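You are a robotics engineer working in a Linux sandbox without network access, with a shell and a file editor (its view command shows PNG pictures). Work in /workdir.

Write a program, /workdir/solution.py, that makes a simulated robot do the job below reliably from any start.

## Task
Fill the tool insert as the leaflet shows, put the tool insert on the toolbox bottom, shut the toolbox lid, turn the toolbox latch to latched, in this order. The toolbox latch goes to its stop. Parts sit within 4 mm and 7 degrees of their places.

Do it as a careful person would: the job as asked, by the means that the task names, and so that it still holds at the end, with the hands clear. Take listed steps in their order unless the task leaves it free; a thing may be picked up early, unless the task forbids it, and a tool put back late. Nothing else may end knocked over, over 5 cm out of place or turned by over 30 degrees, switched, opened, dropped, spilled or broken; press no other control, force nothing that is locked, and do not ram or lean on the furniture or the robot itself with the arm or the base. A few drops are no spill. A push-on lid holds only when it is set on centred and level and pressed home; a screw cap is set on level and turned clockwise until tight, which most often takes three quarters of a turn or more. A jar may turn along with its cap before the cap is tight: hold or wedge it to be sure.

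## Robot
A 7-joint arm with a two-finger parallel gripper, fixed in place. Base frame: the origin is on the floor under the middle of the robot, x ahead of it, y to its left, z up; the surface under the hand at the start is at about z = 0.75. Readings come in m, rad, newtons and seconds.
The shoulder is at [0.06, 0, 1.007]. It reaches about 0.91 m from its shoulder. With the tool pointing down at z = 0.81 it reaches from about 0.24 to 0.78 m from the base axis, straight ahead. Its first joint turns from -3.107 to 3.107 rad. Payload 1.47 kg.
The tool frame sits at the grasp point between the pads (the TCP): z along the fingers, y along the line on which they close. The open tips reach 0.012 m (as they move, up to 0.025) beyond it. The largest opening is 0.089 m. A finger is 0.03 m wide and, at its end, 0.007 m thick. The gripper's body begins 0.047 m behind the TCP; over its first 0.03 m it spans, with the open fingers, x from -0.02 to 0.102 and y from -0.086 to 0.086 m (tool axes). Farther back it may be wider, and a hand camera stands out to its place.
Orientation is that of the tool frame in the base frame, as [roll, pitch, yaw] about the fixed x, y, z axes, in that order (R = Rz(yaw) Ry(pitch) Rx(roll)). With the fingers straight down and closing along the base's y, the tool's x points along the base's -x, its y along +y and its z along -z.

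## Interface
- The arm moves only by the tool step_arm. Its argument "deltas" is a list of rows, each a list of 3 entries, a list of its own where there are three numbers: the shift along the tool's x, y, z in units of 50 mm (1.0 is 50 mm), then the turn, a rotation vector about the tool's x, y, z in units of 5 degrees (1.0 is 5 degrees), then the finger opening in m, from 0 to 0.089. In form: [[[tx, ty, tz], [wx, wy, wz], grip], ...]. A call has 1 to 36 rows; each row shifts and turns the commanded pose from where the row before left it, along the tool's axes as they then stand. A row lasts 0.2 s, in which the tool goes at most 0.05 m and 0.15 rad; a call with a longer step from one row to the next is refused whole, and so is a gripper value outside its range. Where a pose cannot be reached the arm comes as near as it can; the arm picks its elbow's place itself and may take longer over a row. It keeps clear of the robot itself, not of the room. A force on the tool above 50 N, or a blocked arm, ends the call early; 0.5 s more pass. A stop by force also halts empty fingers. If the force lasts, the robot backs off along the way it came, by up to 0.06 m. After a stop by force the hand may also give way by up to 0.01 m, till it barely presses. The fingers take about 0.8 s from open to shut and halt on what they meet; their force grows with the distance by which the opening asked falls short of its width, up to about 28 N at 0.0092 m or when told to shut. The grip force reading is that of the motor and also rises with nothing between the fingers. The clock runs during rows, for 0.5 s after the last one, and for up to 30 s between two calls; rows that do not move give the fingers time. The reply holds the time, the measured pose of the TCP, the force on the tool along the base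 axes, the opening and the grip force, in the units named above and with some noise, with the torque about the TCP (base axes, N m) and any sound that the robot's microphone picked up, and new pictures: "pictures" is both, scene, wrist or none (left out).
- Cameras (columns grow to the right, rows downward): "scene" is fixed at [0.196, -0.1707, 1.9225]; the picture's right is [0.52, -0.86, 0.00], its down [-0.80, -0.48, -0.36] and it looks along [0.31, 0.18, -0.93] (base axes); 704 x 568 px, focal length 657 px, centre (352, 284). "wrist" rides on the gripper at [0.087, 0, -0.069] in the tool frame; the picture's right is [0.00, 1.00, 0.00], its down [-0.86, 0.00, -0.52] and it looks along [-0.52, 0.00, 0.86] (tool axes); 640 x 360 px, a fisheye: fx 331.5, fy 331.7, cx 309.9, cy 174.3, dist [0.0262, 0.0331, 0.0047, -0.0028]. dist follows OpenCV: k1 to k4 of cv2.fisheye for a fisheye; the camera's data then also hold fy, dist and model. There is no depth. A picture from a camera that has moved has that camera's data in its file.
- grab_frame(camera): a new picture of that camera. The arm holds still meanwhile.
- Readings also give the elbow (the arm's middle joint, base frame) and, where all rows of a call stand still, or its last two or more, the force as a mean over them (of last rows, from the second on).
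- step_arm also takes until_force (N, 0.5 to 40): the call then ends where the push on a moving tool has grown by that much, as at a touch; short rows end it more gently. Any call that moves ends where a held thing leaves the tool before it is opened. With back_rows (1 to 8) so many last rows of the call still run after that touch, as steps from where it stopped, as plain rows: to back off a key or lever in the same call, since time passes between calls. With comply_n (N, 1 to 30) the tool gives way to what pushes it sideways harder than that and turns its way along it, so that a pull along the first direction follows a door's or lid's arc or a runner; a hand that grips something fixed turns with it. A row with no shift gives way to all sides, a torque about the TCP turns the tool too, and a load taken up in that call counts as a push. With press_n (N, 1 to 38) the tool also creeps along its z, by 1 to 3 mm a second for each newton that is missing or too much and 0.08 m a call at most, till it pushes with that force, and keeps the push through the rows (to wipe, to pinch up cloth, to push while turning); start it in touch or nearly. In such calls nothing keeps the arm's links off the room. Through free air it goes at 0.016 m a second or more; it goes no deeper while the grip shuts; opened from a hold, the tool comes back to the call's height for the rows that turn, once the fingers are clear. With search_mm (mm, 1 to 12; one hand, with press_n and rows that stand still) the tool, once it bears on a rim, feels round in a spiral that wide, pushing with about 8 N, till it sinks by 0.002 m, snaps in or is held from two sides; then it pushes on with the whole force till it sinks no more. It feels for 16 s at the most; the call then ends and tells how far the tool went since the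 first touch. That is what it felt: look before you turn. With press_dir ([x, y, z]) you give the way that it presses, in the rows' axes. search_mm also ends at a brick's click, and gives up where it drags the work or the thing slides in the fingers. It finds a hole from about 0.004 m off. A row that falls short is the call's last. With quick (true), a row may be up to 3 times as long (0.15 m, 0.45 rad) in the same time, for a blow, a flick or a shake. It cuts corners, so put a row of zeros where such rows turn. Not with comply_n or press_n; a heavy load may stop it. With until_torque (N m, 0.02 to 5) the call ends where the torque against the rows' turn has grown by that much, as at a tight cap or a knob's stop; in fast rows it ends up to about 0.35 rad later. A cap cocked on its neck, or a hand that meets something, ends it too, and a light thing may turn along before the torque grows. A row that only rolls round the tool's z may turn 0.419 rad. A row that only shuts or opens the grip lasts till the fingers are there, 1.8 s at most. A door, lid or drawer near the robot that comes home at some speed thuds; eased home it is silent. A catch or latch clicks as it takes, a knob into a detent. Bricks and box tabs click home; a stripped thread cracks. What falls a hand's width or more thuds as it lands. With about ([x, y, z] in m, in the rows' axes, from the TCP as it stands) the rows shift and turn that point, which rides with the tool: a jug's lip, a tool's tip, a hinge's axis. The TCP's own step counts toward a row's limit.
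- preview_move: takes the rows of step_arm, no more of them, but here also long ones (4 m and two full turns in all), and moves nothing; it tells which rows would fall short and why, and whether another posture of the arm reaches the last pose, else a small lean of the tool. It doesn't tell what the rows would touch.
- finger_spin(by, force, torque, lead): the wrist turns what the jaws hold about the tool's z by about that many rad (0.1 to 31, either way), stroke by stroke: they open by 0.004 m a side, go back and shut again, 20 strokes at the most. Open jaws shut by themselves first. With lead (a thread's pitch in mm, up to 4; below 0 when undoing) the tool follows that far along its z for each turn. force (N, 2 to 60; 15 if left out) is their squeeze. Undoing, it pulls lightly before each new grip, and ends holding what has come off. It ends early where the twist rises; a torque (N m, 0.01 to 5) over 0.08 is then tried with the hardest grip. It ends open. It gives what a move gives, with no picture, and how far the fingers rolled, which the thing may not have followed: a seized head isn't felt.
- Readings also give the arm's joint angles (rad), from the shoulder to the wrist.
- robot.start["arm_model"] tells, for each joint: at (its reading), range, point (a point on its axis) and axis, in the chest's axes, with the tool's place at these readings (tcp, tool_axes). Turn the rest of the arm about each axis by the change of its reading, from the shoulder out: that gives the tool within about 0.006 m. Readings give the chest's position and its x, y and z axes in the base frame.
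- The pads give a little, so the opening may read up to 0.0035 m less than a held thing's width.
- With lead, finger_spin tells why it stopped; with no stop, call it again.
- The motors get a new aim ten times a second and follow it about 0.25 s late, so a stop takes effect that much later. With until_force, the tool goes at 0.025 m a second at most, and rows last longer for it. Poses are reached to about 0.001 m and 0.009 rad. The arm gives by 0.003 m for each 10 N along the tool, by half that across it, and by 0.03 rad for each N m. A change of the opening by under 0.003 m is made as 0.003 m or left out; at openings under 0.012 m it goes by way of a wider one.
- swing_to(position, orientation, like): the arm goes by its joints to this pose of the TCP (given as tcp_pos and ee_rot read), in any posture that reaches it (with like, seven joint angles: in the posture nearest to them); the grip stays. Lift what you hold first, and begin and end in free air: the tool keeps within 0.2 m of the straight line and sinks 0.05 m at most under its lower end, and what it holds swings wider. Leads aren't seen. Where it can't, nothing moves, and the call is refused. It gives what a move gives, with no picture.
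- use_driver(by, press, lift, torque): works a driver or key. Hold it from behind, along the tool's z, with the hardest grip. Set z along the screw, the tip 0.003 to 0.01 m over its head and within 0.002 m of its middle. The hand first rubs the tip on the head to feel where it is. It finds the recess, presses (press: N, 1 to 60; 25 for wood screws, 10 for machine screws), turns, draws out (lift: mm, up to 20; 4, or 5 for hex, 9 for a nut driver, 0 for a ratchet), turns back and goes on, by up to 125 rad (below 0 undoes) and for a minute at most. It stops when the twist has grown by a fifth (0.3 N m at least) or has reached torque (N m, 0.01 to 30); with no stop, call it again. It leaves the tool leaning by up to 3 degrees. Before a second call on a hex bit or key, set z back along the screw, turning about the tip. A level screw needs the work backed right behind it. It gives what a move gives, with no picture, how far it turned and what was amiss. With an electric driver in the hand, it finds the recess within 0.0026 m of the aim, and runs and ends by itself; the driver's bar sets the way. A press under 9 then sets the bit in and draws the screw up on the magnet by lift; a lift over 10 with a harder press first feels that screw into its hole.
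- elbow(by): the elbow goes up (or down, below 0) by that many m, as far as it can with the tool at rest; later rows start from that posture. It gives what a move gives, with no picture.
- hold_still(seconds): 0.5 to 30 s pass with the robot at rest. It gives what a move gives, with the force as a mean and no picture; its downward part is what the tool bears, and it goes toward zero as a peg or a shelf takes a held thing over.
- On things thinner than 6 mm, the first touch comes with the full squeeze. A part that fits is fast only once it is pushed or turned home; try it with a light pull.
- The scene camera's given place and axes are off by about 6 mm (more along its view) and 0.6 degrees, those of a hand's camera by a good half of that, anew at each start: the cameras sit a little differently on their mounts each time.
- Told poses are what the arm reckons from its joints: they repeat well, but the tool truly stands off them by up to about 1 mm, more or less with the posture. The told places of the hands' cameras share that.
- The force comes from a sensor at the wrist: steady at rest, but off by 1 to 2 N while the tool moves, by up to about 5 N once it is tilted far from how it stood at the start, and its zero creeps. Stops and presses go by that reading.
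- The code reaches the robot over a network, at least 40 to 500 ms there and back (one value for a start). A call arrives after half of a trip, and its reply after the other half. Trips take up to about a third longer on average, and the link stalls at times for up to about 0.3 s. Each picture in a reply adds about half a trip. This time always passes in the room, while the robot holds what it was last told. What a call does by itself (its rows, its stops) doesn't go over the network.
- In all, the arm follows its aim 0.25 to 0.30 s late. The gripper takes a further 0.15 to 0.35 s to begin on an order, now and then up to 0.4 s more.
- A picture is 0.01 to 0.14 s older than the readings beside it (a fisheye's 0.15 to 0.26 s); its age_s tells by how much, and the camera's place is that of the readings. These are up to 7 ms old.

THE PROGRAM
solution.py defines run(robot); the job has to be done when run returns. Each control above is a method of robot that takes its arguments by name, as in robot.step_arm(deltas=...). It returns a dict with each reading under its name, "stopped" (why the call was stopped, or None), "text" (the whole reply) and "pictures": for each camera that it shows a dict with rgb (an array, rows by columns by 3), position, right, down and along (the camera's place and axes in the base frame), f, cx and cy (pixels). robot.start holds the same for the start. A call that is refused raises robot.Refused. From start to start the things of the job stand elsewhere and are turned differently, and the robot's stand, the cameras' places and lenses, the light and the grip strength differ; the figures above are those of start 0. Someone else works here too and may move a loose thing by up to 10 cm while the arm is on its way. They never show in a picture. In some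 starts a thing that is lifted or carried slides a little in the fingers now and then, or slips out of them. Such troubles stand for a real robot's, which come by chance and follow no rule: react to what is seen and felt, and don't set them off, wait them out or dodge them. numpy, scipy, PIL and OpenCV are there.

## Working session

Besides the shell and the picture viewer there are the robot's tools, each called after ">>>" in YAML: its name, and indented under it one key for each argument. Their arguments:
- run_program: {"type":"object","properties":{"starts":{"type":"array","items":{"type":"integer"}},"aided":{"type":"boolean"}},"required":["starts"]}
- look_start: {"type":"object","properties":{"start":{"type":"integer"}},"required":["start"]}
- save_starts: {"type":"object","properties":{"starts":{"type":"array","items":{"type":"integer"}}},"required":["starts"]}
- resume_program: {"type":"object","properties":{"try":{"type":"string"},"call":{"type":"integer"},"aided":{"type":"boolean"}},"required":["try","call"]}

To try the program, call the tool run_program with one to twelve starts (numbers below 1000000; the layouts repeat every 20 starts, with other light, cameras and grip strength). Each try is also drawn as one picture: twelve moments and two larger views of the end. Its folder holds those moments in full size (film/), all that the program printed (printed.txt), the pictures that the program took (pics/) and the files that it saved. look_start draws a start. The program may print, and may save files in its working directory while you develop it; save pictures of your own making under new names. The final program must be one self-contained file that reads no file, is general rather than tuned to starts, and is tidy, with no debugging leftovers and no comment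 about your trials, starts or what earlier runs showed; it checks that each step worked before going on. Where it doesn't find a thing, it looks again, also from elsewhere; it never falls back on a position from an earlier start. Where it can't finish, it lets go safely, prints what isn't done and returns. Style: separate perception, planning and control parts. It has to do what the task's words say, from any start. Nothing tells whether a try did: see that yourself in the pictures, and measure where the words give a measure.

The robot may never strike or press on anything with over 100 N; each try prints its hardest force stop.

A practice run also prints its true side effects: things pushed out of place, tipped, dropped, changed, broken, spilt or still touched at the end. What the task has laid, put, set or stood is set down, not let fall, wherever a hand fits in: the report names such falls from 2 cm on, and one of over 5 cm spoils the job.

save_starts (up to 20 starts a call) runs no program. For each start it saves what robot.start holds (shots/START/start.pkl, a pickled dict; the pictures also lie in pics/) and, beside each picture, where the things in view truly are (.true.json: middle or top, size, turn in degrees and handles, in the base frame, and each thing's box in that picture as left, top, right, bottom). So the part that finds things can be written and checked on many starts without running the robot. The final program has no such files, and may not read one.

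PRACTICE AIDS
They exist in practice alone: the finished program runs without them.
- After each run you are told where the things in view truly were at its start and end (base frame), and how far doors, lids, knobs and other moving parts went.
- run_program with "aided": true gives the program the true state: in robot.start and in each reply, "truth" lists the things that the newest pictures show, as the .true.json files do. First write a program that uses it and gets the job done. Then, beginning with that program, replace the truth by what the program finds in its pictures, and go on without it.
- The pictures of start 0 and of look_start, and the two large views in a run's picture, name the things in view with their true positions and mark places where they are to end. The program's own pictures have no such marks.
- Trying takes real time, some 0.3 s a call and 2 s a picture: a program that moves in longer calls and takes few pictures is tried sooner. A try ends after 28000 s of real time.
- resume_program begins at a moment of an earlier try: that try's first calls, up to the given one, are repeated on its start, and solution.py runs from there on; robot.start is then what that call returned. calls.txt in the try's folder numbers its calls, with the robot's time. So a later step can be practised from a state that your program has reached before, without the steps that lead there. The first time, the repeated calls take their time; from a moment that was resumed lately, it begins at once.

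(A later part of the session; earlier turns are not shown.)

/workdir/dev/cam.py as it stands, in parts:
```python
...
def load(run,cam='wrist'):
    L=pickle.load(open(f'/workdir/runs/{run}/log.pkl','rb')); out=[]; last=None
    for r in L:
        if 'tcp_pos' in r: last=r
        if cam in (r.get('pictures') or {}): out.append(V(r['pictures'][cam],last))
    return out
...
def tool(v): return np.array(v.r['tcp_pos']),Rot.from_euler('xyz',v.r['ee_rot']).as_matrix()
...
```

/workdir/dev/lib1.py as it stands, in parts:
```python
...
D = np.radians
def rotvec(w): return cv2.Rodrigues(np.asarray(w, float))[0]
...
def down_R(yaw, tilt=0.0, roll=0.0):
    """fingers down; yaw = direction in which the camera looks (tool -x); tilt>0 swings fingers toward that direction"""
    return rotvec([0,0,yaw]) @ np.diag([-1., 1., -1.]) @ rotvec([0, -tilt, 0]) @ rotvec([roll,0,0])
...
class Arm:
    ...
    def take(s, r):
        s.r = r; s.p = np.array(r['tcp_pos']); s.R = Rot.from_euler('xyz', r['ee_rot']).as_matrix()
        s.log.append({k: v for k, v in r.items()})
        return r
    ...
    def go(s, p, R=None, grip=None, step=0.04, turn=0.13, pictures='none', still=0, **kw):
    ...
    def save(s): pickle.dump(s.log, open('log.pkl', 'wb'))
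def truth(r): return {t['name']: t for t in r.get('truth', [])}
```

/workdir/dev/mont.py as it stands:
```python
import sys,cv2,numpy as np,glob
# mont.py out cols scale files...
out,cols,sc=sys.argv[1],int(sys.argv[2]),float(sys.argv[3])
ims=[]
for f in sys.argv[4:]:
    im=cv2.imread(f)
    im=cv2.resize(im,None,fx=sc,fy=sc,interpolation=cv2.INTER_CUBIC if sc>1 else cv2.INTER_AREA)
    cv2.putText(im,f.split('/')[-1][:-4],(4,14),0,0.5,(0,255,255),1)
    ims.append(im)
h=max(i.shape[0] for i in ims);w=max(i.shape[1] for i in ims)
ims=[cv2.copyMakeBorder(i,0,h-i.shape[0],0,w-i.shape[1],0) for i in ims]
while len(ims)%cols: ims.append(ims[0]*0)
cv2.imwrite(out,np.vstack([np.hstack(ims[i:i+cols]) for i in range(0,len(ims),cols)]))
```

>>> resume_program:
  try: "008_start9"
  call: 21
  aided: true

```text
start 9: the program ran to its end; ended at 87 s after 19 calls; force stops 0; side effects: none; picture: runs/010_start9/film.png
truly, at the start (base frame, m): tool insert middle [0.578, -0.098, 0.782], turned -83.0 degrees; big cross-head screwdriver middle [0.538, -0.32, 0.76], turned -72.0 degrees; mains tester screwdriver middle [0.627, -0.326, 0.756], turned -76.0 degrees; slim flat screwdriver middle [0.588, -0.49, 0.755], turned 89.0 degrees; slim cross-head screwdriver middle [0.538, -0.539, 0.755], turned 71.0 degrees; red wrench socket middle [0.749, -0.086, 0.771], turned -116.0 degrees; yellow wrench socket middle [0.692, -0.049, 0.771], turned -90.0 degrees; green wrench socket middle [0.748, -0.141, 0.771], turned -90.0 degrees; white wrench socket middle [0.692, -0.141, 0.771], turned -90.0 degrees; purple wrench socket middle [0.748, -0.049, 0.771], turned -90.0 degrees; pink wrench socket middle [0.692, -0.095, 0.771], turned -90.0 degrees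; toolbox bottom top [0.633, 0.23, 0.754], turned -118.0 degrees; toolbox lid middle [0.761, 0.161, 0.897], turned to 120.0 degrees (shut 0.0, open 120.0); toolbox latch middle [0.574, 0.261, 0.81], turned to 160.0 degrees (shut 0.0, open 160.0); right tray link middle [0.617, 0.09, 0.851], turned to 120.0 degrees (shut 0.0, open 120.0)
truly, at the end (base frame, m): tool insert middle [0.578, -0.098, 0.782], turned -83.0 degrees; big cross-head screwdriver middle [0.538, -0.32, 0.76], turned -72.0 degrees; mains tester screwdriver middle [0.627, -0.326, 0.756], turned -76.0 degrees; slim flat screwdriver middle [0.588, -0.49, 0.755], turned 89.0 degrees; slim cross-head screwdriver middle [0.538, -0.539, 0.755], turned 71.0 degrees; red wrench socket middle [0.749, -0.086, 0.771], turned -116.0 degrees; yellow wrench socket middle [0.692, -0.049, 0.771], turned -90.0 degrees; green wrench socket middle [0.748, -0.141, 0.771], turned -90.0 degrees; white wrench socket middle [0.692, -0.141, 0.771], turned -90.0 degrees; purple wrench socket middle [0.748, -0.049, 0.771], turned -90.0 degrees; pink wrench socket middle [0.692, -0.095, 0.771], turned -90.0 degrees; toolbox lid middle [0.652, 0.218, 0.871], turned to -0.0 degrees (shut 0.0, open 120.0); toolbox latch middle [0.576, 0.258, 0.844], turned to 16.5 degrees (shut 0.0, open 160.0); toolbox middle [0.649, 0.219, 0.797], turned -118.0 degrees; toolbox handle middle [0.677, 0.204, 0.88], turned to -0.0 degrees (shut 0.0, open 90.0); socket board middle [0.72, -0.095, 0.754], turned -90.0 degrees
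truly, parts that move: toolbox lid turns from 0 (shut) to 120 (open) degrees: 120 at the start, -0 to 120 on the way, -0 at the end; toolbox latch turns from 0 (shut) to 160 (open) degrees: 160 at the start, 12 to 160 on the way, 16.5 at the end; right tray link turns from 0 (shut) to 120 (open) degrees: 120 at the start, 120 to 120 on the way, 120 at the end; toolbox handle turns from 0 (shut) to 90 (open) degrees: -0 at the start, -0 to -0 on the way, -0 at the end
under [ 1.6 -1.7 -1.8] -0.0 [0.71, 0.187, 0.845] 104.5 [] 
(-13, -22) [ 1.3 -2.  -2.2] -0.0 [0.71, 0.187, 0.845] 98.7 [] 
(-14, -15) [ 1.6 -1.9 -2.1] -0.0 [0.71, 0.187, 0.845] 83.0 [] 
(-17, -5) [ 1.7 -1.6 -2. ] -0.0 [0.71, 0.187, 0.845] 64.8 [] 
(-18, 4) [ 1.4 -1.8 -1.9] -0.0 [0.71, 0.187, 0.845] 47.6 [] 
(-15, 12) [ 1.6 -1.7 -2. ] -0.0 [0.71, 0.187, 0.845] 28.3 [] 
(-12, 16) [ 1.3 -1.7 -2. ] -0.0 [0.71, 0.187, 0.845] 16.3 [] 
(-10, 18) [ 0.3 -1.9 -1.9] -0.0 [0.71, 0.186, 0.845] 12.4 [] 
(-8, 19.5) [ 0.5 -1.8 -3.1] -0.0 [0.713, 0.185, 0.845] 12.2 [] 
(-6, 20.5) [ 0.7 -1.7 -3.2] -0.0 [0.714, 0.185, 0.845] 12.0 [] 
(-4.5, 21) [ 0.7 -1.9 -3.2] -0.0 [0.716, 0.184, 0.845] 12.0 [] 
(-3, 21) [ 0.8 -1.6 -3.2] -0.0 [0.717, 0.183, 0.845] 12.0 [] 
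(-1.5, 21) [ 0.9 -1.7 -3.3] -0.0 [0.718, 0.182, 0.845] 12.0 [] 
(0, 21) [ 0.7 -1.5 -3.1] -0.0 [0.719, 0.182, 0.845] 12.0 [] 
off [ 1.4 -1.8 -1.8] -0.0 [0.718, 0.182, 0.845] 16.5 []
```

```bash
cd /workdir; tail -22 runs/010_start9/calls.txt | head -12; cat > dev/e5.py <<'EOF'
def run(robot):
    a = Arm(robot)
    yaw = D(-28.16); B = rotvec([0,0,yaw])
    r = a.take(robot.step_arm(deltas=[[[0,0,0],[0,0,0],0.0]], pictures='scene')); T = truth(r)
    piv = np.array([0.577,0.258,0.828]); print(T['toolbox latch'])
    def at(t):
        R = down_R(yaw+np.pi, -D(t+4)); u=D(t)
        return piv + B @ rotvec([0,-u,0]) @ [0.0,0,0.012] - R @ [0.0155,0,0.0245], R
    def rep(tag):
        r=a.r; T=truth(r)
        print(tag, r['finger_gap'], (B.T@a.r['wrist_force']).round(1), (B.T@a.r['moment']).round(2), T['toolbox lid']['now'], T['toolbox lid']['pivot'], T.get('toolbox latch',{}).get('now'), [l for l in a.r['text'].split('\n') if 'heard' in l or 'reach' in l], r['stopped'] or '')
    try:
        a.go(a.p + B@[-0.03,0,-0.01])
        p,R = at(47)
        a.go(p-0.03*R[:,2], R, grip=0.05, still=4); a.go(p,R,step=0.01,still=2,pictures='both'); rep('at')
        a.go(a.p, grip=0.03, still=5, pictures='both'); rep('grip')
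        last=47
        for t in (35,25,18,14,11,8,5,2,-1,-4,-7):
            rows=[]; ts=np.linspace(last,t,int(np.ceil((last-t)/2))+1); last=t
            for t0,t1 in zip(ts,ts[1:]): rows+=a.rows(*at(t1),p0=at(t0)[0],R0=at(t0)[1])
            a.take(robot.step_arm(deltas=rows+[[[0,0,0],[0,0,0],0.03]]*2, pictures='both')); rep(t)
        a.go(a.p, grip=0.05, still=6, pictures='both'); rep('open')
        a.go(a.p+B@[-0.04,0,0.02], still=2, pictures='both'); rep('off')
        R=down_R(yaw+np.pi, -D(70))
        a.go(piv+B@[-0.08,0,0.02], R, still=2, pictures='both'); rep('off')
    finally:
        a.save()
EOF
cat dev/lib1.py dev/e5.py > solution.py
```

```text
19 47.8 s step_arm
20 51.3 s step_arm
21 52.6 s step_arm
22 53.9 s step_arm
23 55.2 s step_arm
24 58.5 s step_arm
25 59.5 s step_arm
26 61.7 s step_arm
27 63.8 s step_arm
28 65.7 s step_arm
29 68.0 s step_arm
30 70.2 s step_arm
```

>>> resume_program:
  try: "010_start9"
  call: 30
  aided: true

```text
start 9: the program ran to its end; ended at 110 s after 19 calls; force stops 0; side effects: none; picture: runs/011_start9/film.png
truly, at the start (base frame, m): tool insert middle [0.578, -0.098, 0.782], turned -83.0 degrees; big cross-head screwdriver middle [0.538, -0.32, 0.76], turned -72.0 degrees; mains tester screwdriver middle [0.627, -0.326, 0.756], turned -76.0 degrees; slim flat screwdriver middle [0.588, -0.49, 0.755], turned 89.0 degrees; slim cross-head screwdriver middle [0.538, -0.539, 0.755], turned 71.0 degrees; red wrench socket middle [0.749, -0.086, 0.771], turned -116.0 degrees; yellow wrench socket middle [0.692, -0.049, 0.771], turned -90.0 degrees; green wrench socket middle [0.748, -0.141, 0.771], turned -90.0 degrees; white wrench socket middle [0.692, -0.141, 0.771], turned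 -90.0 degrees; purple wrench socket middle [0.748, -0.049, 0.771], turned -90.0 degrees; pink wrench socket middle [0.692, -0.095, 0.771], turned -90.0 degrees; toolbox bottom top [0.633, 0.23, 0.754], turned -118.0 degrees; toolbox lid middle [0.761, 0.161, 0.897], turned to 120.0 degrees (shut 0.0, open 120.0); toolbox latch middle [0.574, 0.261, 0.81], turned to 160.0 degrees (shut 0.0, open 160.0); right tray link middle [0.617, 0.09, 0.851], turned to 120.0 degrees (shut 0.0, open 120.0)
truly, at the end (base frame, m): tool insert middle [0.578, -0.098, 0.782], turned -83.0 degrees; big cross-head screwdriver middle [0.538, -0.32, 0.76], turned -72.0 degrees; mains tester screwdriver middle [0.627, -0.326, 0.756], turned -76.0 degrees; slim flat screwdriver middle [0.588, -0.49, 0.755], turned 89.0 degrees; slim cross-head screwdriver middle [0.538, -0.539, 0.755], turned 71.0 degrees; red wrench socket middle [0.749, -0.086, 0.771], turned -116.0 degrees; yellow wrench socket middle [0.692, -0.049, 0.771], turned -90.0 degrees; green wrench socket middle [0.748, -0.141, 0.771], turned -90.0 degrees; white wrench socket middle [0.692, -0.141, 0.771], turned -90.0 degrees; purple wrench socket middle [0.748, -0.049, 0.771], turned -90.0 degrees; pink wrench socket middle [0.692, -0.095, 0.771], turned -90.0 degrees; toolbox lid middle [0.646, 0.221, 0.871], turned to -0.0 degrees (shut 0.0, open 120.0); toolbox latch middle [0.574, 0.26, 0.846], turned to -0.0 degrees (shut 0.0, open 160.0); toolbox middle [0.643, 0.223, 0.797], turned -118.0 degrees; toolbox handle middle [0.671, 0.208, 0.88], turned to -0.0 degrees (shut 0.0, open 90.0)
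truly, parts that move: toolbox lid turns from 0 (shut) to 120 (open) degrees: 120 at the start, -0 to 120 on the way, -0 at the end; toolbox latch turns from 0 (shut) to 160 (open) degrees: 160 at the start, -0 to 160 on the way, -0 at the end; right tray link turns from 0 (shut) to 120 (open) degrees: 120 at the start, 120 to 120 on the way, 120 at the end; toolbox handle turns from 0 (shut) to 90 (open) degrees: -0 at the start, -0 to -0 on the way, -0 at the end
{'name': 'toolbox latch', 'centre': [0.563, 0.266, 0.836], 'handles': [[0.555, 0.27, 0.841]], 'moves': 'turns', 'axis': [-0.47, -0.88, 0.0], 'pivot': [0.577, 0.258, 0.828], 'now': 47.6, 'shut_open': [0.0, 160.0]}
at 0.0499 [ 1.  -1.9 -1.1] [ 0.17 -0.01  0.15] -0.0 [0.71, 0.187, 0.845] 47.6 [] 
grip 0.0348 [ 0.6 -2.1 -1. ] [ 0.08 -0.02  0.16] -0.0 [0.71, 0.187, 0.845] 47.7 [] 
35 0.0348 [ 0.1 -1.9 -2. ] [0.06 0.06 0.01] -0.0 [0.711, 0.186, 0.845] 35.8 [] 
25 0.0348 [ 0.7 -1.  -2.1] [0.36 0.07 0.08] -0.0 [0.711, 0.187, 0.845] 25.8 [] 
18 0.0348 [ 0.9 -0.3 -1.3] [0.14 0.01 0.04] -0.0 [0.711, 0.187, 0.845] 19.1 [] 
14 0.0348 [-0.6 -0.8 -1.8] [-0.17  0.04 -0.09] -0.0 [0.71, 0.187, 0.845] 14.9 [] 
11 0.0348 [-0.  -0.1 -1.6] [-0.02  0.04  0.09] -0.0 [0.71, 0.187, 0.845] 11.9 [] 
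8 0.0348 [-0.5 -0.8 -1.2] [-0.01 -0.05 -0.07] -0.0 [0.71, 0.186, 0.845] 9.1 [] 
5 0.0348 [ 0.4 -0.1 -2.2] [0.   0.06 0.02] -0.0 [0.71, 0.187, 0.845] 6.2 [] 
2 0.0348 [ 0.   0.1 -2.2] [-0.15  0.1   0.02] -0.0 [0.71, 0.187, 0.845] 2.5 [] 
-1 0.0348 [ 0.2  0.8 -1.7] [-0.04 -0.03  0.03] -0.0 [0.711, 0.187, 0.845] -0.0 ['heard: click'] 
-4 0.0348 [-0.   0.2 -1. ] [-0.1  -0.1   0.09] -0.0 [0.711, 0.186, 0.845] -0.0 [] 
-7 0.0348 [-0.3  0.8 -0.8] [-0.03 -0.03  0.1 ] -0.0 [0.712, 0.186, 0.845] -0.0 [] 
open 0.0495 [0.1 0.5 0.2] [-0.07  0.01  0.01] -0.0 [0.712, 0.186, 0.845] -0.0 [] 
off 0.0495 [-0.   0.2  0.1] [-0.04  0.    0.  ] -0.0 [0.712, 0.186, 0.845] -0.0 [] 
off 0.0495 [ 1.4 -1.8 -1.7] [ 0.11 -0.11  0.18] -0.0 [0.712, 0.186, 0.845] -0.0 []
```

```bash
cd /workdir; ls runs/011_start9/pics/*wrist.png | tail -17 > /tmp/l; python dev/mont.py v/a.png 2 1.2 $(sed -n '2p;3p;16p;17p' /tmp/l)
```

```text
(no output)
```

View /workdir/v/a.png

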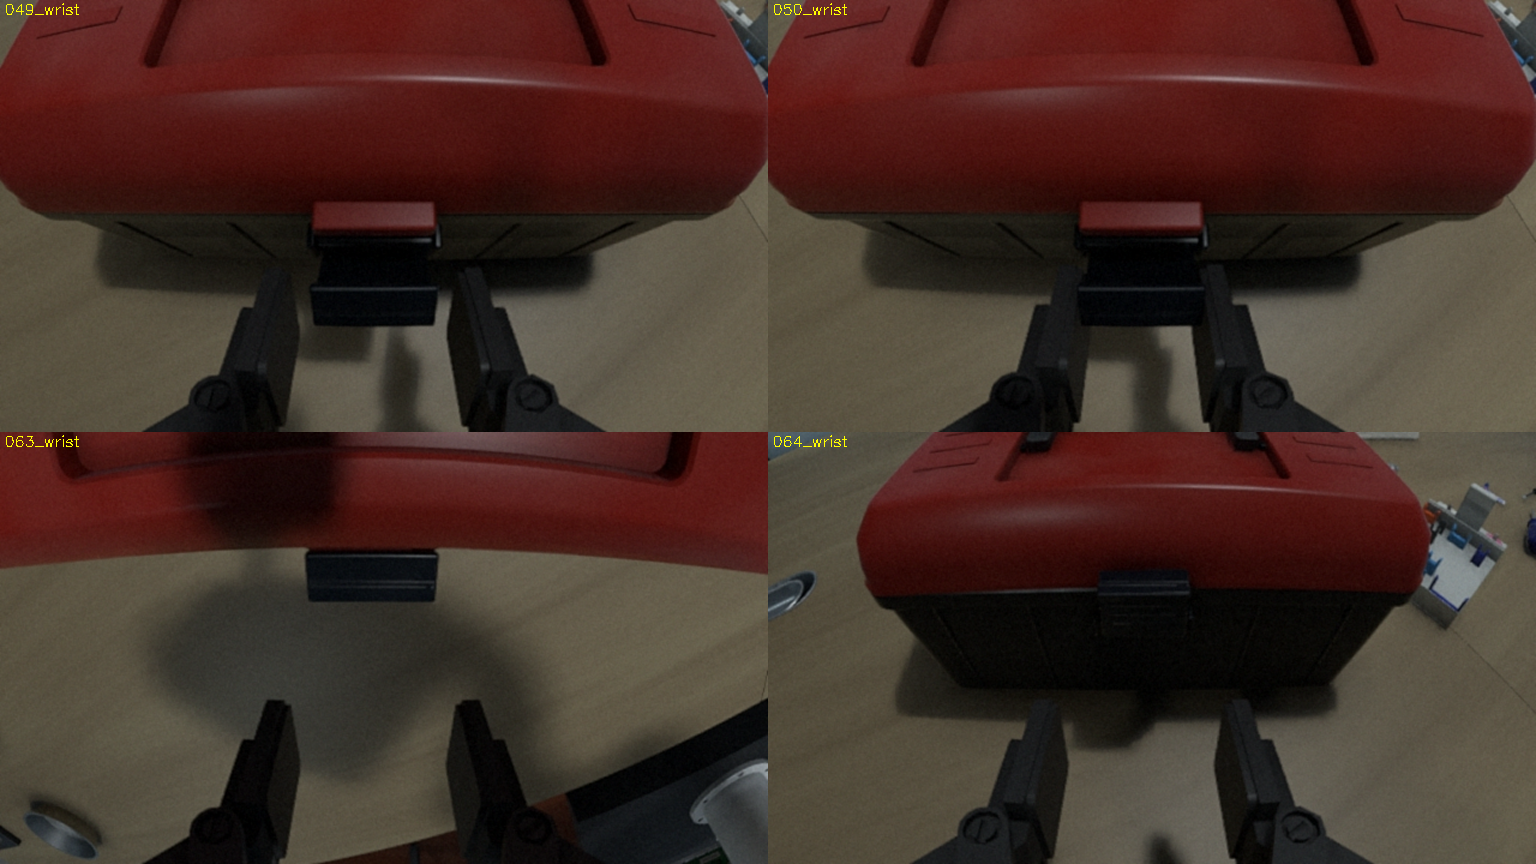

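```bash
cd /workdir; ls runs/003_start10/pics/*wrist.png | wc -l; python dev/mont.py v/a.png 4 0.7 $(ls runs/003_start10/pics/*wrist.png | tail -28 | head -16); python dev/mont.py v/b.png 5 0.6 $(for i in $(seq 0 19); do cp shots/$i/pics/000_wrist.png /tmp/w$i.png; echo /tmp/w$i.png; done)
```

```text
21
```

View /workdir/v/a.png

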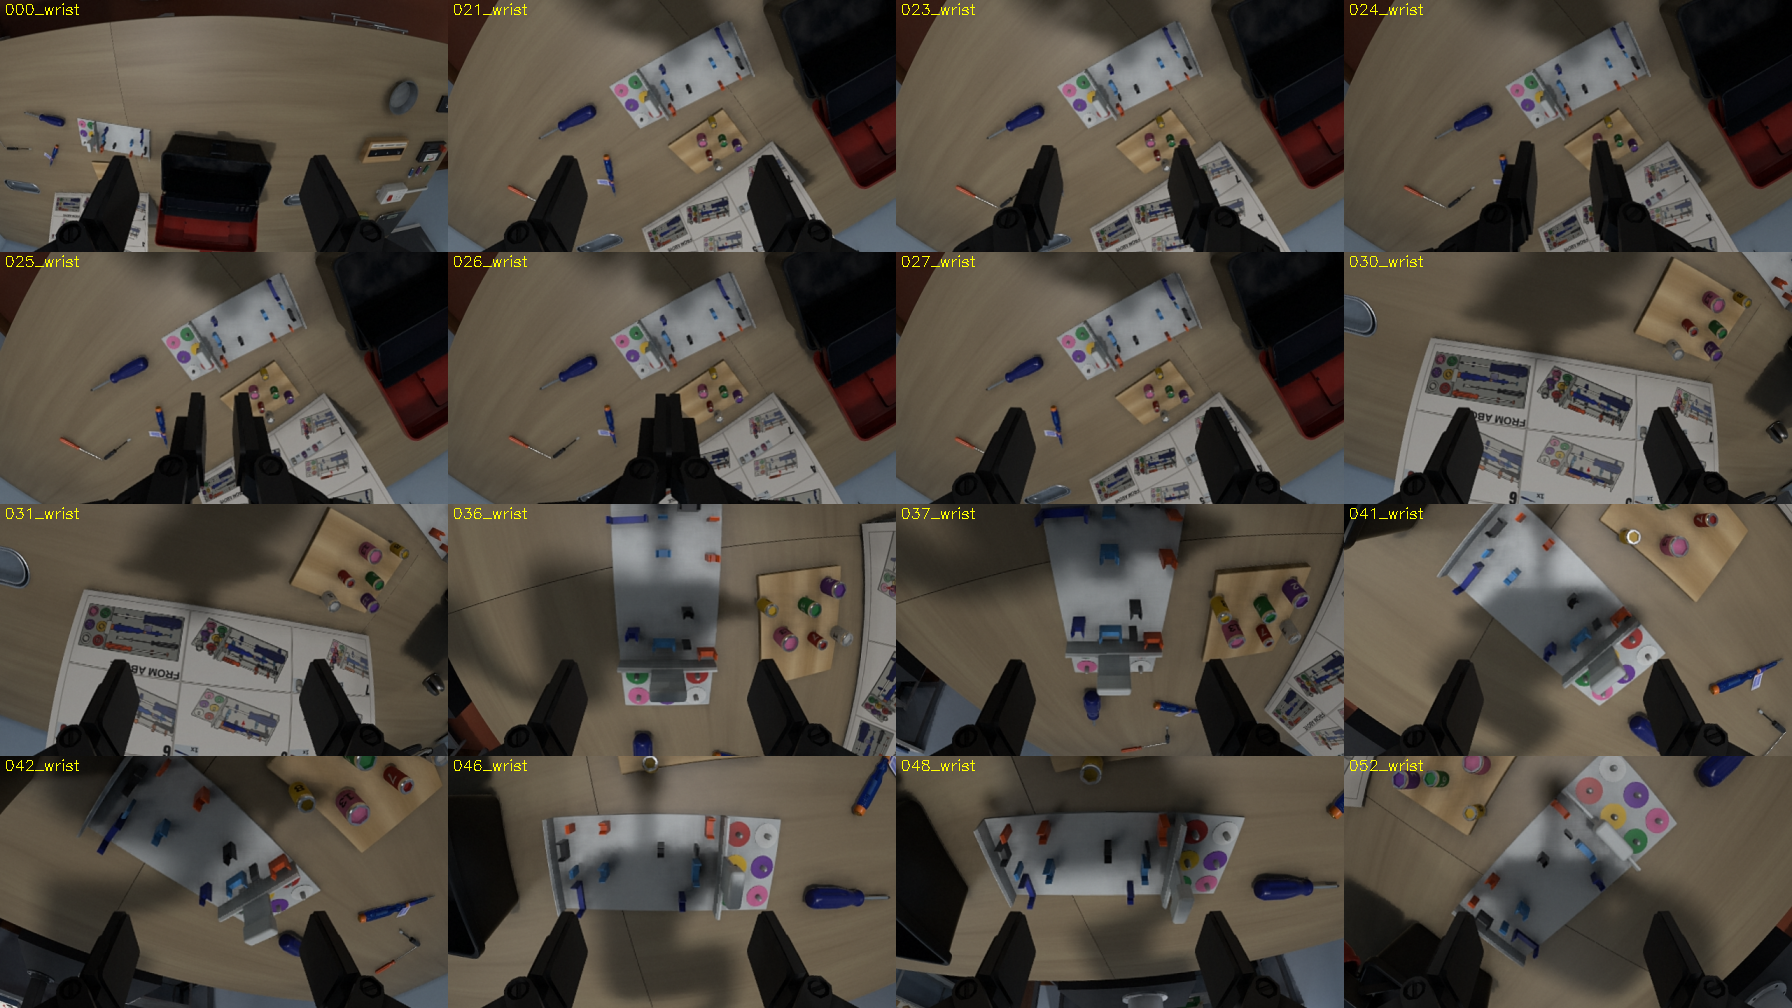

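View /workdir/v/b.png

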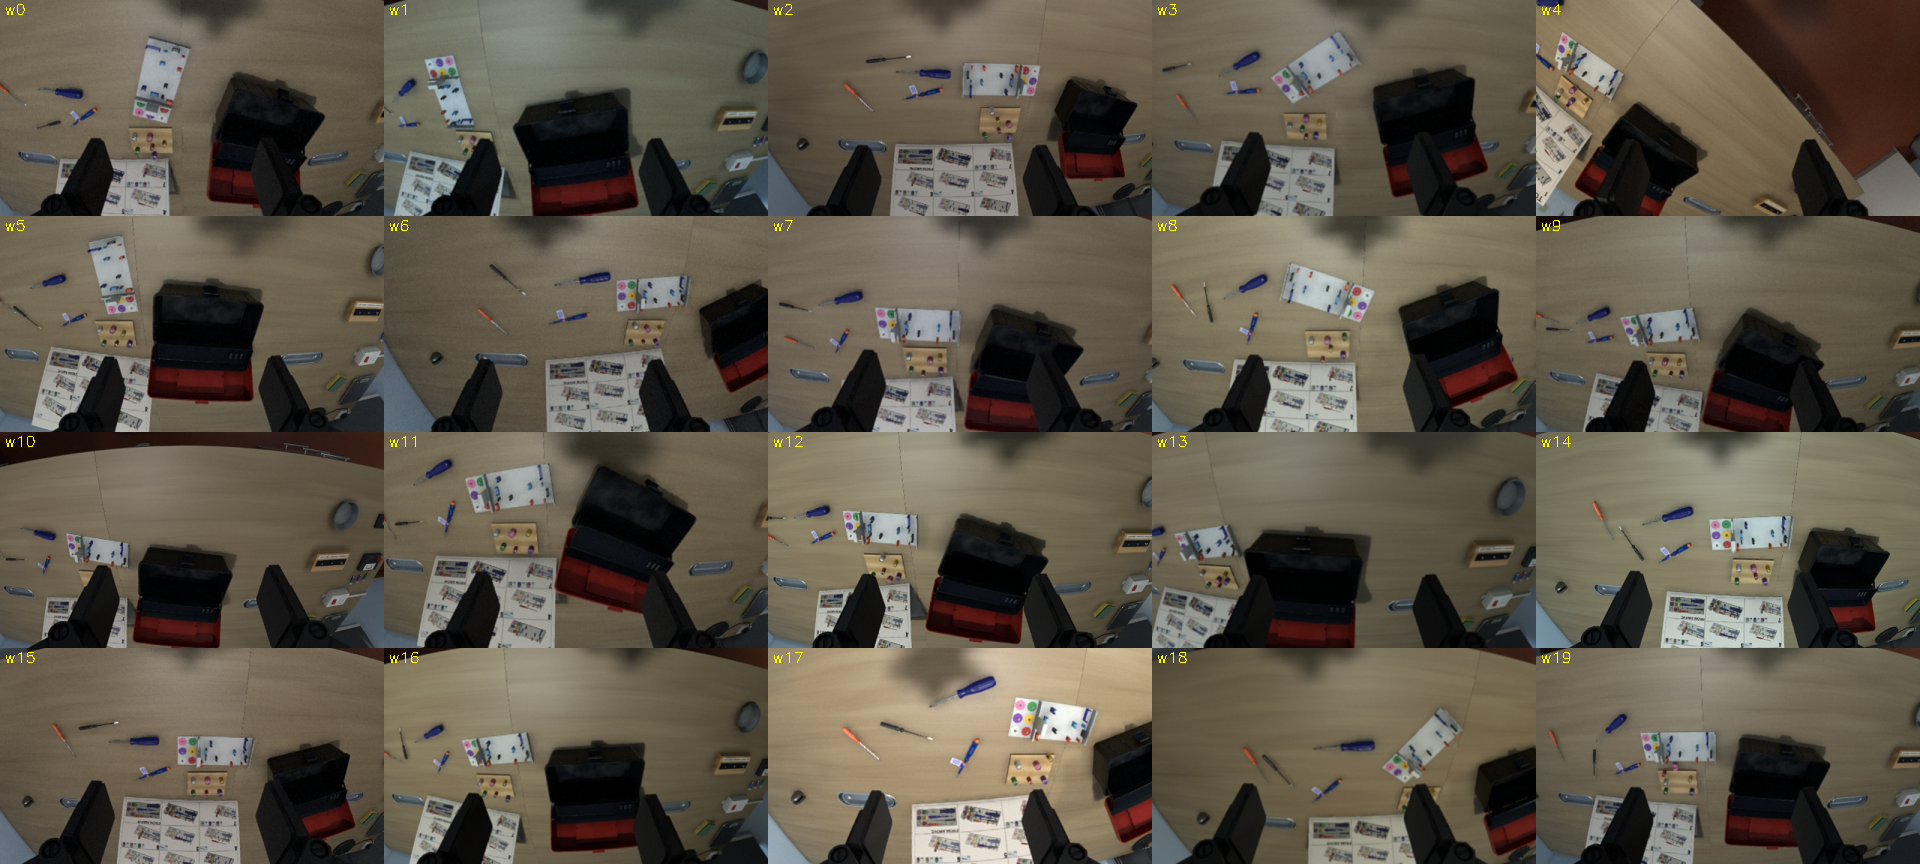

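```bash
cd /workdir; python - <<'EOF'
import pickle,json,numpy as np
for i in range(20):
    s=pickle.load(open(f'shots/{i}/start.pkl','rb'))
    T={t['name']:t for f in ('scene','wrist') for t in json.load(open(f'shots/{i}/pics/000_{f}.true.json'))['things']}
    b=T['toolbox bottom']; n=T['tool insert']
    w=s['pictures']['wrist']
    print(i,s['chest position'],np.round(s['tcp_pos'],2),b['top'],b['yaw']+90,round(np.degrees(np.arctan2(b['top'][1],b['top'][0]-.06))),n['centre'],n['yaw'],round(w['f'],1),round(w['cx']),round(w['cy']), np.median(w['rgb'][20:150].reshape(-1,3),0))
print(s.keys()); print(s['arm_model']); print(s['text'])
L=pickle.load(open('runs/011_start9/log.pkl','rb')); print(L[12].keys()); print(L[12]['text'])
L=pickle.load(open('runs/008_start9/log.pkl','rb'))
for r in L[:14]: print(np.round(r['joint angles'],2), r['elbow'])
print(L[1]['text'])
EOF
```

```text
0 [0.0002, 0.0001, 1.0067] [0.36 0.11 1.14] [0.545, 0.333, 0.754] -16.0 34 [0.482, 0.04, 0.782] -17.0 331.5 310 174 [113. 103.  86.]
1 [0.0001, 0.0001, 1.007] [0.38 0.36 1.14] [0.608, 0.371, 0.754] 11.0 34 [0.536, 0.012, 0.782] -178.0 331.5 310 174 [110. 112.  96.]
2 [-0.0001, 0.0, 1.0069] [ 0.38 -0.1   1.21] [0.589, 0.385, 0.754] -10.0 36 [0.527, 0.045, 0.782] 90.0 331.5 310 174 [112.  99.  81.]
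3 [-0.0001, -0.0001, 1.0069] [0.38 0.11 1.17] [0.551, 0.337, 0.754] 16.0 34 [0.483, 0.042, 0.782] -57.0 331.5 310 174 [107.  99.  82.]
4 [-0.0, -0.0001, 1.0069] [0.41 0.05 1.16] [0.731, -0.155, 0.754] -46.0 -13 [0.484, -0.34, 0.782] -129.0 331.5 310 174 [124. 108.  83.]
5 [0.0, 0.0001, 1.0071] [0.4  0.24 1.2 ] [0.565, 0.289, 0.754] -6.0 30 [0.48, 0.031, 0.782] 5.0 331.5 310 174 [113. 103.  84.]
6 [0.0003, -0.0001, 1.007] [ 0.39 -0.24  1.21] [0.566, 0.331, 0.754] 27.0 33 [0.529, 0.008, 0.782] -83.0 331.5 310 174 [107.  97.  80.]
7 [0.0002, -0.0, 1.0072] [0.39 0.09 1.13] [0.627, 0.292, 0.754] -17.0 27 [0.596, -0.009, 0.782] -92.0 331.5 310 174 [114. 104.  88.]
8 [0.0, 0.0, 1.007] [0.39 0.04 1.16] [0.548, 0.338, 0.754] 22.0 35 [0.507, 0.008, 0.782] 70.0 331.5 310 174 [133. 124. 100.]
9 [-0.0, 0.0, 1.007] [0.36 0.08 1.15] [0.633, 0.23, 0.754] -28.0 22 [0.578, -0.098, 0.782] -83.0 331.5 310 174 [110. 102.  84.]
10 [-0.0, -0.0, 1.0071] [0.29 0.3  1.2 ] [0.63, 0.291, 0.754] -9.0 27 [0.577, -0.005, 0.782] -100.0 331.5 310 174 [108.  97.  80.]
11 [0.0, -0.0, 1.0071] [0.47 0.26 1.16] [0.559, 0.421, 0.754] -24.0 40 [0.525, 0.104, 0.782] -84.0 331.5 310 174 [108.  97.  78.]
12 [-0.0, 0.0001, 1.0072] [0.4  0.23 1.17] [0.637, 0.342, 0.754] -19.0 31 [0.579, 0.015, 0.782] -95.0 331.5 310 174 [132. 122.  98.]Traceback (most recent call last):
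  File "<stdin>", line 5, in <module>
KeyError: 'toolbox bottom'
```

```bash
cd /workdir; python - <<'EOF'
import pickle,json,numpy as np
for i in range(13,20):
    s=pickle.load(open(f'shots/{i}/start.pkl','rb'))
    T={t['name']:t for f in ('scene','wrist') for t in json.load(open(f'shots/{i}/pics/000_{f}.true.json'))['things']}
    b=T.get('toolbox bottom'); n=T['tool insert']
    print(i,s['chest position'],b and (b['top'],b['yaw']+90,round(np.degrees(np.arctan2(b['top'][1],b['top'][0]-.06)))),n['centre'],n['yaw'])
print(s.keys()); print(s['arm_model']); 
L=pickle.load(open('runs/011_start9/log.pkl','rb')); print(L[12].keys()); print(L[12]['text'])
L=pickle.load(open('runs/008_start9/log.pkl','rb'))
for r in L[:14]: print(np.round(r['joint angles'],2), r['elbow'])
print(L[1]['text'])
EOF
```

```text
13 [-0.0001, -0.0002, 1.0068] None [0.538, 0.008, 0.782] -83.0
14 [-0.0001, -0.0, 1.0071] ([0.639, 0.391, 0.754], -7.0, 34) [0.584, 0.093, 0.782] -87.0
15 [-0.0001, -0.0002, 1.007] ([0.59, 0.335, 0.754], 15.0, 32) [0.544, 0.023, 0.782] -91.0
16 [0.0002, -0.0, 1.0072] ([0.617, 0.344, 0.754], 4.0, 32) [0.574, 0.039, 0.782] -84.0
17 [-0.0, -0.0002, 1.0071] ([0.59, 0.335, 0.754], 21.0, 32) [0.525, 0.043, 0.782] -94.0
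18 [0.0001, -0.0001, 1.007] ([0.603, 0.295, 0.754], 17.0, 29) [0.53, -0.063, 0.782] -37.0
19 [0.0, -0.0001, 1.0072] ([0.623, 0.271, 0.754], -9.0, 26) [0.585, -0.029, 0.782] -90.0
dict_keys(['stopped', 'text', 't', 'tcp_pos', 'ee_rot', 'wrist_force', 'moment', 'finger_gap', 'grasp_force', 'joint angles', 'elbow', 'chest position', 'chest axes', 'pictures', 'arm_model'])
{'at': [1.20515, -0.4962, -0.57125, 1.72613, -0.26948, 1.83417, -2.52235], 'range': [[-3.05433, 3.05433], [-2.02458, 2.05949], [-3.05433, 3.05433], [-0.05236, 3.15905], [-3.05433, 3.05433], [-1.65806, 3.10669], [-3.05433, 3.05433]], 'point': [[0.06, 0.0, 0.0], [0.06, 0.0, 0.0], [0.0101, -0.1303, 0.2577], [0.0505, -0.1041, 0.2787], [0.3161, 0.0597, 0.4398], [0.3161, 0.0597, 0.4398], [0.3779, 0.1038, 0.3427]], 'axis': [[0.0, 0.0, 1.0], [-0.9339, 0.3575, 0.0], [-0.1702, -0.4445, 0.8794], [-0.6156, 0.7448, 0.2574], [0.7865, 0.5604, 0.2597], [-0.5804, 0.8144, 0.0003], [-0.0008, -0.0002, -1.0]], 'slides': [False, False, False, False, False, False, False], 'tcp': [0.3778, 0.1038, 0.1929], 'tool_axes': [[-1.0, 0.0001, 0.0008], [0.0001, 1.0, -0.0002], [-0.0008, -0.0002, -1.0]]}
dict_keys(['stopped', 'text', 't', 'tcp_pos', 'ee_rot', 'wrist_force', 'mean force', 'moment', 'finger_gap', 'grasp_force', 'joint angles', 'elbow', "joints allow a turn about the tool's z of", 'chest position', 'chest axes', 'truth', 'pictures'])
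t: 94.4
tcp_pos: [0.5591, 0.2674, 0.8615]
ee_rot: [-3.14, -0.159, -0.491]
wrist_force: [0.3, -0.3, -2.2]
mean force: [0.03, -0.36, -2.13]
moment: [0.03, 0.05, 0.02]
finger_gap: 0.0348
grasp_force: 16.7
joint angles: [0.257, 0.396, 0.305, 1.878, -0.346, 0.827, 1.253]
elbow: [0.2099, 0.0561, 1.258]
joints allow a turn about the tool's z of: [1.92, -4.712]
chest position: [-0.0, 0.0, 1.007]
chest axes: [[1.0, 0.0, 0.0], [0.0, 1.0, 0.0], [0.0, 0.0, 1.0]]
[ 1.3  -0.7  -0.61  1.96 -0.39  1.77 -2.42] [0.047, -0.1578, 1.2589]
[ 0.41  0.43 -0.04  1.48 -0.79  0.85  1.3 ] [0.216, 0.066, 1.252]
[ 0.41  0.43 -0.04  1.48 -0.79  0.85  1.3 ] [0.216, 0.066, 1.252]
[ 0.38  0.55 -0.07  1.45 -0.82  0.73  1.34] [0.2451, 0.0701, 1.2291]
[ 0.38  0.55 -0.07  1.45 -0.82  0.73  1.34] [0.2451, 0.0701, 1.2291]
[ 0.59  0.43 -0.22  1.68 -1.26  0.71  1.8 ] [0.2059, 0.0849, 1.2521]
[ 0.77  0.38 -0.26  1.84 -1.62  0.92  2.19] [0.1819, 0.099, 1.2599]
[ 0.9   0.43 -0.26  1.96 -1.82  1.21  2.45] [0.174, 0.1229, 1.2529]
[ 0.99  0.5  -0.25  2.01 -1.84  1.42  2.57] [0.1729, 0.1481, 1.2389]
[ 1.01  0.48 -0.2   2.04 -1.76  1.41  2.56] [0.1661, 0.149, 1.2419]
[ 1.02  0.5  -0.16  2.05 -1.69  1.39  2.57] [0.1641, 0.153, 1.24]
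[ 1.01  0.52 -0.13  2.06 -1.64  1.34  2.58] [0.167, 0.1579, 1.236]
[ 0.98  0.57 -0.11  2.05 -1.61  1.28  2.61] [0.1759, 0.1652, 1.2261]
[ 0.98  0.56 -0.11  2.05 -1.61  1.28  2.61] [0.1759, 0.1641, 1.2259]
t: 5.2
tcp_pos: [0.7409, 0.1708, 1.0519]
ee_rot: [3.136, -0.784, -0.488]
wrist_force: [-0.4, -1.8, -1.3]
moment: [0.12, -0.13, 0.13]
finger_gap: 0.0889
grasp_force: 0.0
joint angles: [0.412, 0.429, -0.035, 1.475, -0.787, 0.848, 1.297]
elbow: [0.216, 0.066, 1.252]
chest position: [-0.0, 0.0, 1.007]
chest axes: [[1.0, 0.0, 0.0], [0.0, 1.0, 0.0], [0.0, 0.0, 1.0]]
```

```bash
mkdir -p /workdir/src; cd /workdir/src; cat > a_models.py <<'EOF'
"""Fill a tool insert, put it into the toolbox, shut the lid and latch it.

Lengths are in millimetres and angles in radians; poses are 4 x 4 matrices.
The file has five parts: models, perception, planning, control and the job.
"""
import itertools
from dataclasses import dataclass, field

import cv2
import numpy as np
from numpy.linalg import inv, norm
from scipy.spatial.transform import Rotation

# ======================================================================================
# Geometry and models of the things
# ======================================================================================

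DEG = np.pi / 180
TABLE = 750.0
UP = np.array([0.0, 0.0, 1.0])


def frame(rotation=None, origin=(0, 0, 0)):
    pose = np.eye(4)
    if rotation is not None:
        pose[:3, :3] = rotation
    pose[:3, 3] = origin
    return pose


def shift(x=0.0, y=0.0, z=0.0):
    return frame(origin=(x, y, z))


def turn(x=0.0, y=0.0, z=0.0):
    """The rotation with this rotation vector."""
    return frame(cv2.Rodrigues(np.array([x, y, z], float))[0])


def turn_vector(pose):
    return Rotation.from_matrix(pose[:3, :3]).as_rotvec()


def apply(pose, points):
    return np.asarray(points, float) @ pose[:3, :3].T + pose[:3, 3]


def unit(vectors):
    vectors = np.asarray(vectors, float)
    return vectors / (norm(vectors, axis=-1, keepdims=True) + 1e-12)


def heading_of(pose):
    return np.arctan2(pose[1, 0], pose[0, 0])


def rise_of(pose):
    """Angle of the pose's x axis over the horizontal."""
    return np.arcsin(np.clip(pose[2, 0], -1, 1))


def axis_pose(origin, heading, rise=0.0):
    """Pose with its x axis along this heading and rise, and a level y axis."""
    return shift(*origin) @ turn(z=heading) @ turn(y=-rise)


def hand_pose(heading=0.0, pitch=0.0, roll=0.0):
    """Fingers down with the camera toward the heading; pitch swings the fingers that way."""
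    return turn(z=heading) @ turn(x=roll) @ turn(y=-pitch) @ np.diag([1.0, -1.0, -1.0, 1.0])


def box(x, y, z):
    """An axis-aligned box as its lower and upper corner."""
    return np.sort(np.array([x, y, z], float), axis=1).T


def corners(boxes):
    return np.array([c for b in boxes for c in itertools.product(*b.T)])


@dataclass(frozen=True, eq=False)
class Part:
    """A turned part. Its x axis runs from handle to tip, or from drive end to hex end."""
    name: str
    profile: tuple          # (x, radius) along the axis, about the part's middle
    seat: np.ndarray        # its place in the insert's frame
    grip_at: float          # where on the axis the fingers take it
    width: float            # how wide it is there
    lying: tuple            # height of its middle and rise of its axis when it lies on a table
    is_socket: bool = False

    @property
    def half_length(self):
        return self.profile[-1][0]

    def radius(self, x):
        return np.interp(x, *zip(*self.profile))


def screwdriver(name, profile, seat, grip_at, width, lying):
    x, y, heading = seat
    return Part(name, profile, axis_pose((x, y, 15.0), heading), grip_at, width, lying)


def socket(name, diameter, peg):
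    r = diameter / 2
    return Part(name, ((-12.5, r), (12.5, r)), axis_pose((*peg, 13.2), 0.0, np.pi / 2),
                7.5, diameter, (r, 0.0), True)


# The parts in the order of the leaflet. The insert's frame lies in the middle of its plate's
# top, with x toward the pegs.
PARTS = (
    screwdriver("big cross-head screwdriver", ((-79.5, 13), (0, 12), (1, 3), (79.5, 3)),
                (-30.9, -33.3, 0.0), -34.0, 28.0, (10.0, -3 * DEG)),
    screwdriver("slim flat screwdriver", ((-67.5, 6), (-5, 6), (-4, 1.5), (67.5, 1.5)),
                (-42.75, 19.0, 0.0), -35.0, 12.0, (5.2, 0.0)),
    screwdriver("slim cross-head screwdriver", ((-68, 6), (-5, 6), (-4, 1.5), (68, 1.5)),
                (-19.4, 40.5, np.pi), -35.0, 12.0, (5.0, -3 * DEG)),
    screwdriver("mains tester", ((-68.5, 7.5), (10, 7.5), (11, 2), (68.5, 2)),
                (-19.75, -2.8, np.pi), -25.0, 15.0, (6.0, -2 * DEG)),
    socket("green socket", 15.0, (69.3, -33.0)),
    socket("yellow socket", 13.0, (69.3, 0.0)),
    socket("red socket", 12.0, (69.3, 33.0)),
    socket("pink socket", 18.0, (99.3, -33.0)),
    socket("purple socket", 17.0, (99.3, 0.0)),
    socket("white socket", 16.0, (99.3, 33.0)),
)

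PLATE = box((-114, 114), (-50.5, 50.5), (-3.5, 0))
HANDLE = box((47.3, 59.3), (-16, 16), (42, 60.5))
INSERT_BOXES = (
    HANDLE,
    box((50.5, 55.5), (-16, 16), (0, 42)),
    box((50.5, 55.5), (-50.5, 50.5), (0, 20)),
    box((-115.5, -112.3), (-50.5, 50.5), (0, 18)),
    box((-93, -88), (-50, -16.6), (0, 20)), box((13.5, 18.5), (-39, -27.5), (0, 20)),
    box((-103, -98), (10, 28), (0, 20)), box((-7.5, -2.5), (14.3, 23.8), (0, 20)),
    box((26.8, 29.5), (14.3, 23.8), (0, 16)),
    box((36.5, 41.5), (31, 50), (0, 20)), box((-58.5, -53.5), (35.3, 45.5), (0, 20)),
    box((-93, -89.3), (35.3, 45.5), (0, 16)),
    box((26, 31), (-13.3, 7.8), (0, 20)), box((-62.5, -57.5), (-9, 3.4), (0, 20)),
    box((-94, -90), (-9, 3.4), (0, 16)),
)

# The toolbox's frame lies on the table under the middle of its free bottom, with x toward the hinge.
BOX_FLOOR = 4.0
BOX_BODY = box((-61.8, 80), (-138.4, 138.4), (0, 95))
HINGE = (85.5, 0.0, 95.0)
LATCH_PIVOT = (-65.0, 0.0, 78.0)
LID_OPEN = 120 * DEG
LID_BODY = box((-147.3, -5.5), (-137.3, 137.3), (0, 45))
OPEN_TRAY = box((52, 120), (-130, 130), (100, 134))


def lid_pose(angle):
    """The lid's frame, on the hinge, in the toolbox's frame."""
    return shift(*HINGE) @ turn(y=angle)


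def finger_tip(gap):
    """How far the finger tips reach beyond the TCP at this opening."""
    return 25.0 - max(gap / 2 - 6.0, 0.0) ** 2 / 114.0


def finger_boxes(gap):
    tip, inner = finger_tip(gap), gap / 2
    steps = ((7.0, tip), (12.5, tip - 10), (32.0, tip - 37), (52.0, tip - 53))
    return [box((-15.5, 15.5), (side * inner, side * (inner + thick)), (-80, end))
            for thick, end in steps for side in (1, -1)]


def hand_boxes(gap):
    return finger_boxes(gap) + [box((-37, 37), (-51, 51), (-150, -47)),
                                box((30, 106), (-22, 22), (-150, -63)),
                                box((-56, -33), (-20, 20), (-150, -82))]


EOF
cat > c_planning.py <<'EOF'
# ======================================================================================
# Planning
# ======================================================================================

class Kinematics:
    """The arm's joints, from the model that the robot gives of itself."""
    LEVER = 150.0           # mm that count as much as one radian of the tool's turn
    STRAIGHT_ELBOW = 0.42

    def __init__(self, start):
        model = start["arm_model"]
        chest = frame(np.transpose(start["chest axes"]), 1000 * np.array(start["chest position"]))
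        self.given_at = np.array(model["at"])
        self.points = apply(chest, 1000 * np.array(model["point"]))
        self.axes = unit(np.array(model["axis"]) @ chest[:3, :3].T)
        self.tool = chest @ frame(Rotation.from_matrix(np.transpose(model["tool_axes"])).as_matrix(),
                                  1000 * np.array(model["tcp"]))
        self.low, self.high = np.array(model["range"]).T
        self.low[3] = self.STRAIGHT_ELBOW
        self.shoulder = self.points[0]

    def forward(self, joints):
        """The tool's pose, and a point and the direction of each joint's axis."""
        rotation, offset = np.eye(3), np.zeros(3)
        points, axes = [], []
        for point, axis, angle in zip(self.points, self.axes, joints - self.given_at):
            points.append(rotation @ point + offset)
            axes.append(rotation @ axis)
            rotation = rotation @ cv2.Rodrigues(axis * angle)[0]
            offset = points[-1] - rotation @ point
        return frame(rotation, offset) @ self.tool, np.array(points), np.array(axes)

    def _miss(self, joints, goal):
        tool, points, axes = self.forward(joints)
        miss = np.r_[goal[:3, 3] - tool[:3, 3], self.LEVER * turn_vector(goal @ tool.T * frame(np.ones((3, 3))))]
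        return miss, np.c_[np.cross(axes, tool[:3, 3] - points), self.LEVER * axes].T

    def bearing(self, point):
        return np.arctan2(point[1] - self.shoulder[1], point[0] - self.shoulder[0])

    def margin(self, joints):
        return min(np.min(joints - self.low), np.min(self.high - joints))

    def settle(self, goal, joints, swivel=0.0):
        """Joints near the given ones that come closest to the goal, clear of their limits."""
        joints = np.array(joints, float)
        for _ in range(40):
            miss, jacobian = self._miss(joints, goal)
            inside = np.clip(joints, self.low + 0.2, self.high - 0.2)
            weights = np.where(inside == joints, 0.0, 15.0)
            weights[2] = 0.5
            inside[2] = swivel
            step = np.linalg.solve(jacobian.T @ jacobian + np.diag(weights ** 2 + 0.05),
                                   jacobian.T @ miss + weights ** 2 * (inside - joints))
            joints += step * min(1.0, 0.35 / (np.abs(step).max() + 1e-9))
            if np.abs(step).max() < 1e-3:
                break
        return joints, norm(self._miss(joints, goal)[0])

    def solve(self, goal, swivel=0.0):
        """An elbow-up posture for the goal, or None."""
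        bearing = self.bearing(goal[:3, 3])
        spin = (bearing - heading_of(goal @ np.diag([1, 0, 0, 0]) - goal[2, 0] * goal @ turn(y=-np.pi / 2)) + np.pi) % (2 * np.pi) - np.pi
        found = []
        for last in (spin, spin - np.copysign(2 * np.pi, spin)):
            if abs(last) < np.pi + 0.3:
                joints, miss = self.settle(goal, (bearing, 0.5, swivel, 1.8, 0.0, 1.3, last), swivel)
                if miss < 0.5 and self.margin(joints) > 0.12 and abs(joints[2] - swivel) < 0.9:
                    found.append(joints)
        return min(found, key=lambda q: abs(q[2] - swivel), default=None)

    def follow(self, joints, poses):
        """The postures that small straight moves through these poses lead to."""
        path = []
        for pose in poses:
            for _ in range(30):
                miss, jacobian = self._miss(joints, pose)
                if norm(miss) < 0.3:
                    break
                step = jacobian.T @ np.linalg.solve(jacobian @ jacobian.T + 25 * np.eye(6), miss)
                joints = joints + step * min(1.0, 0.1 / np.abs(step).max())
            else:
                return None
            path.append(joints)
        return path


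EOF
```

```text
(no output)
```

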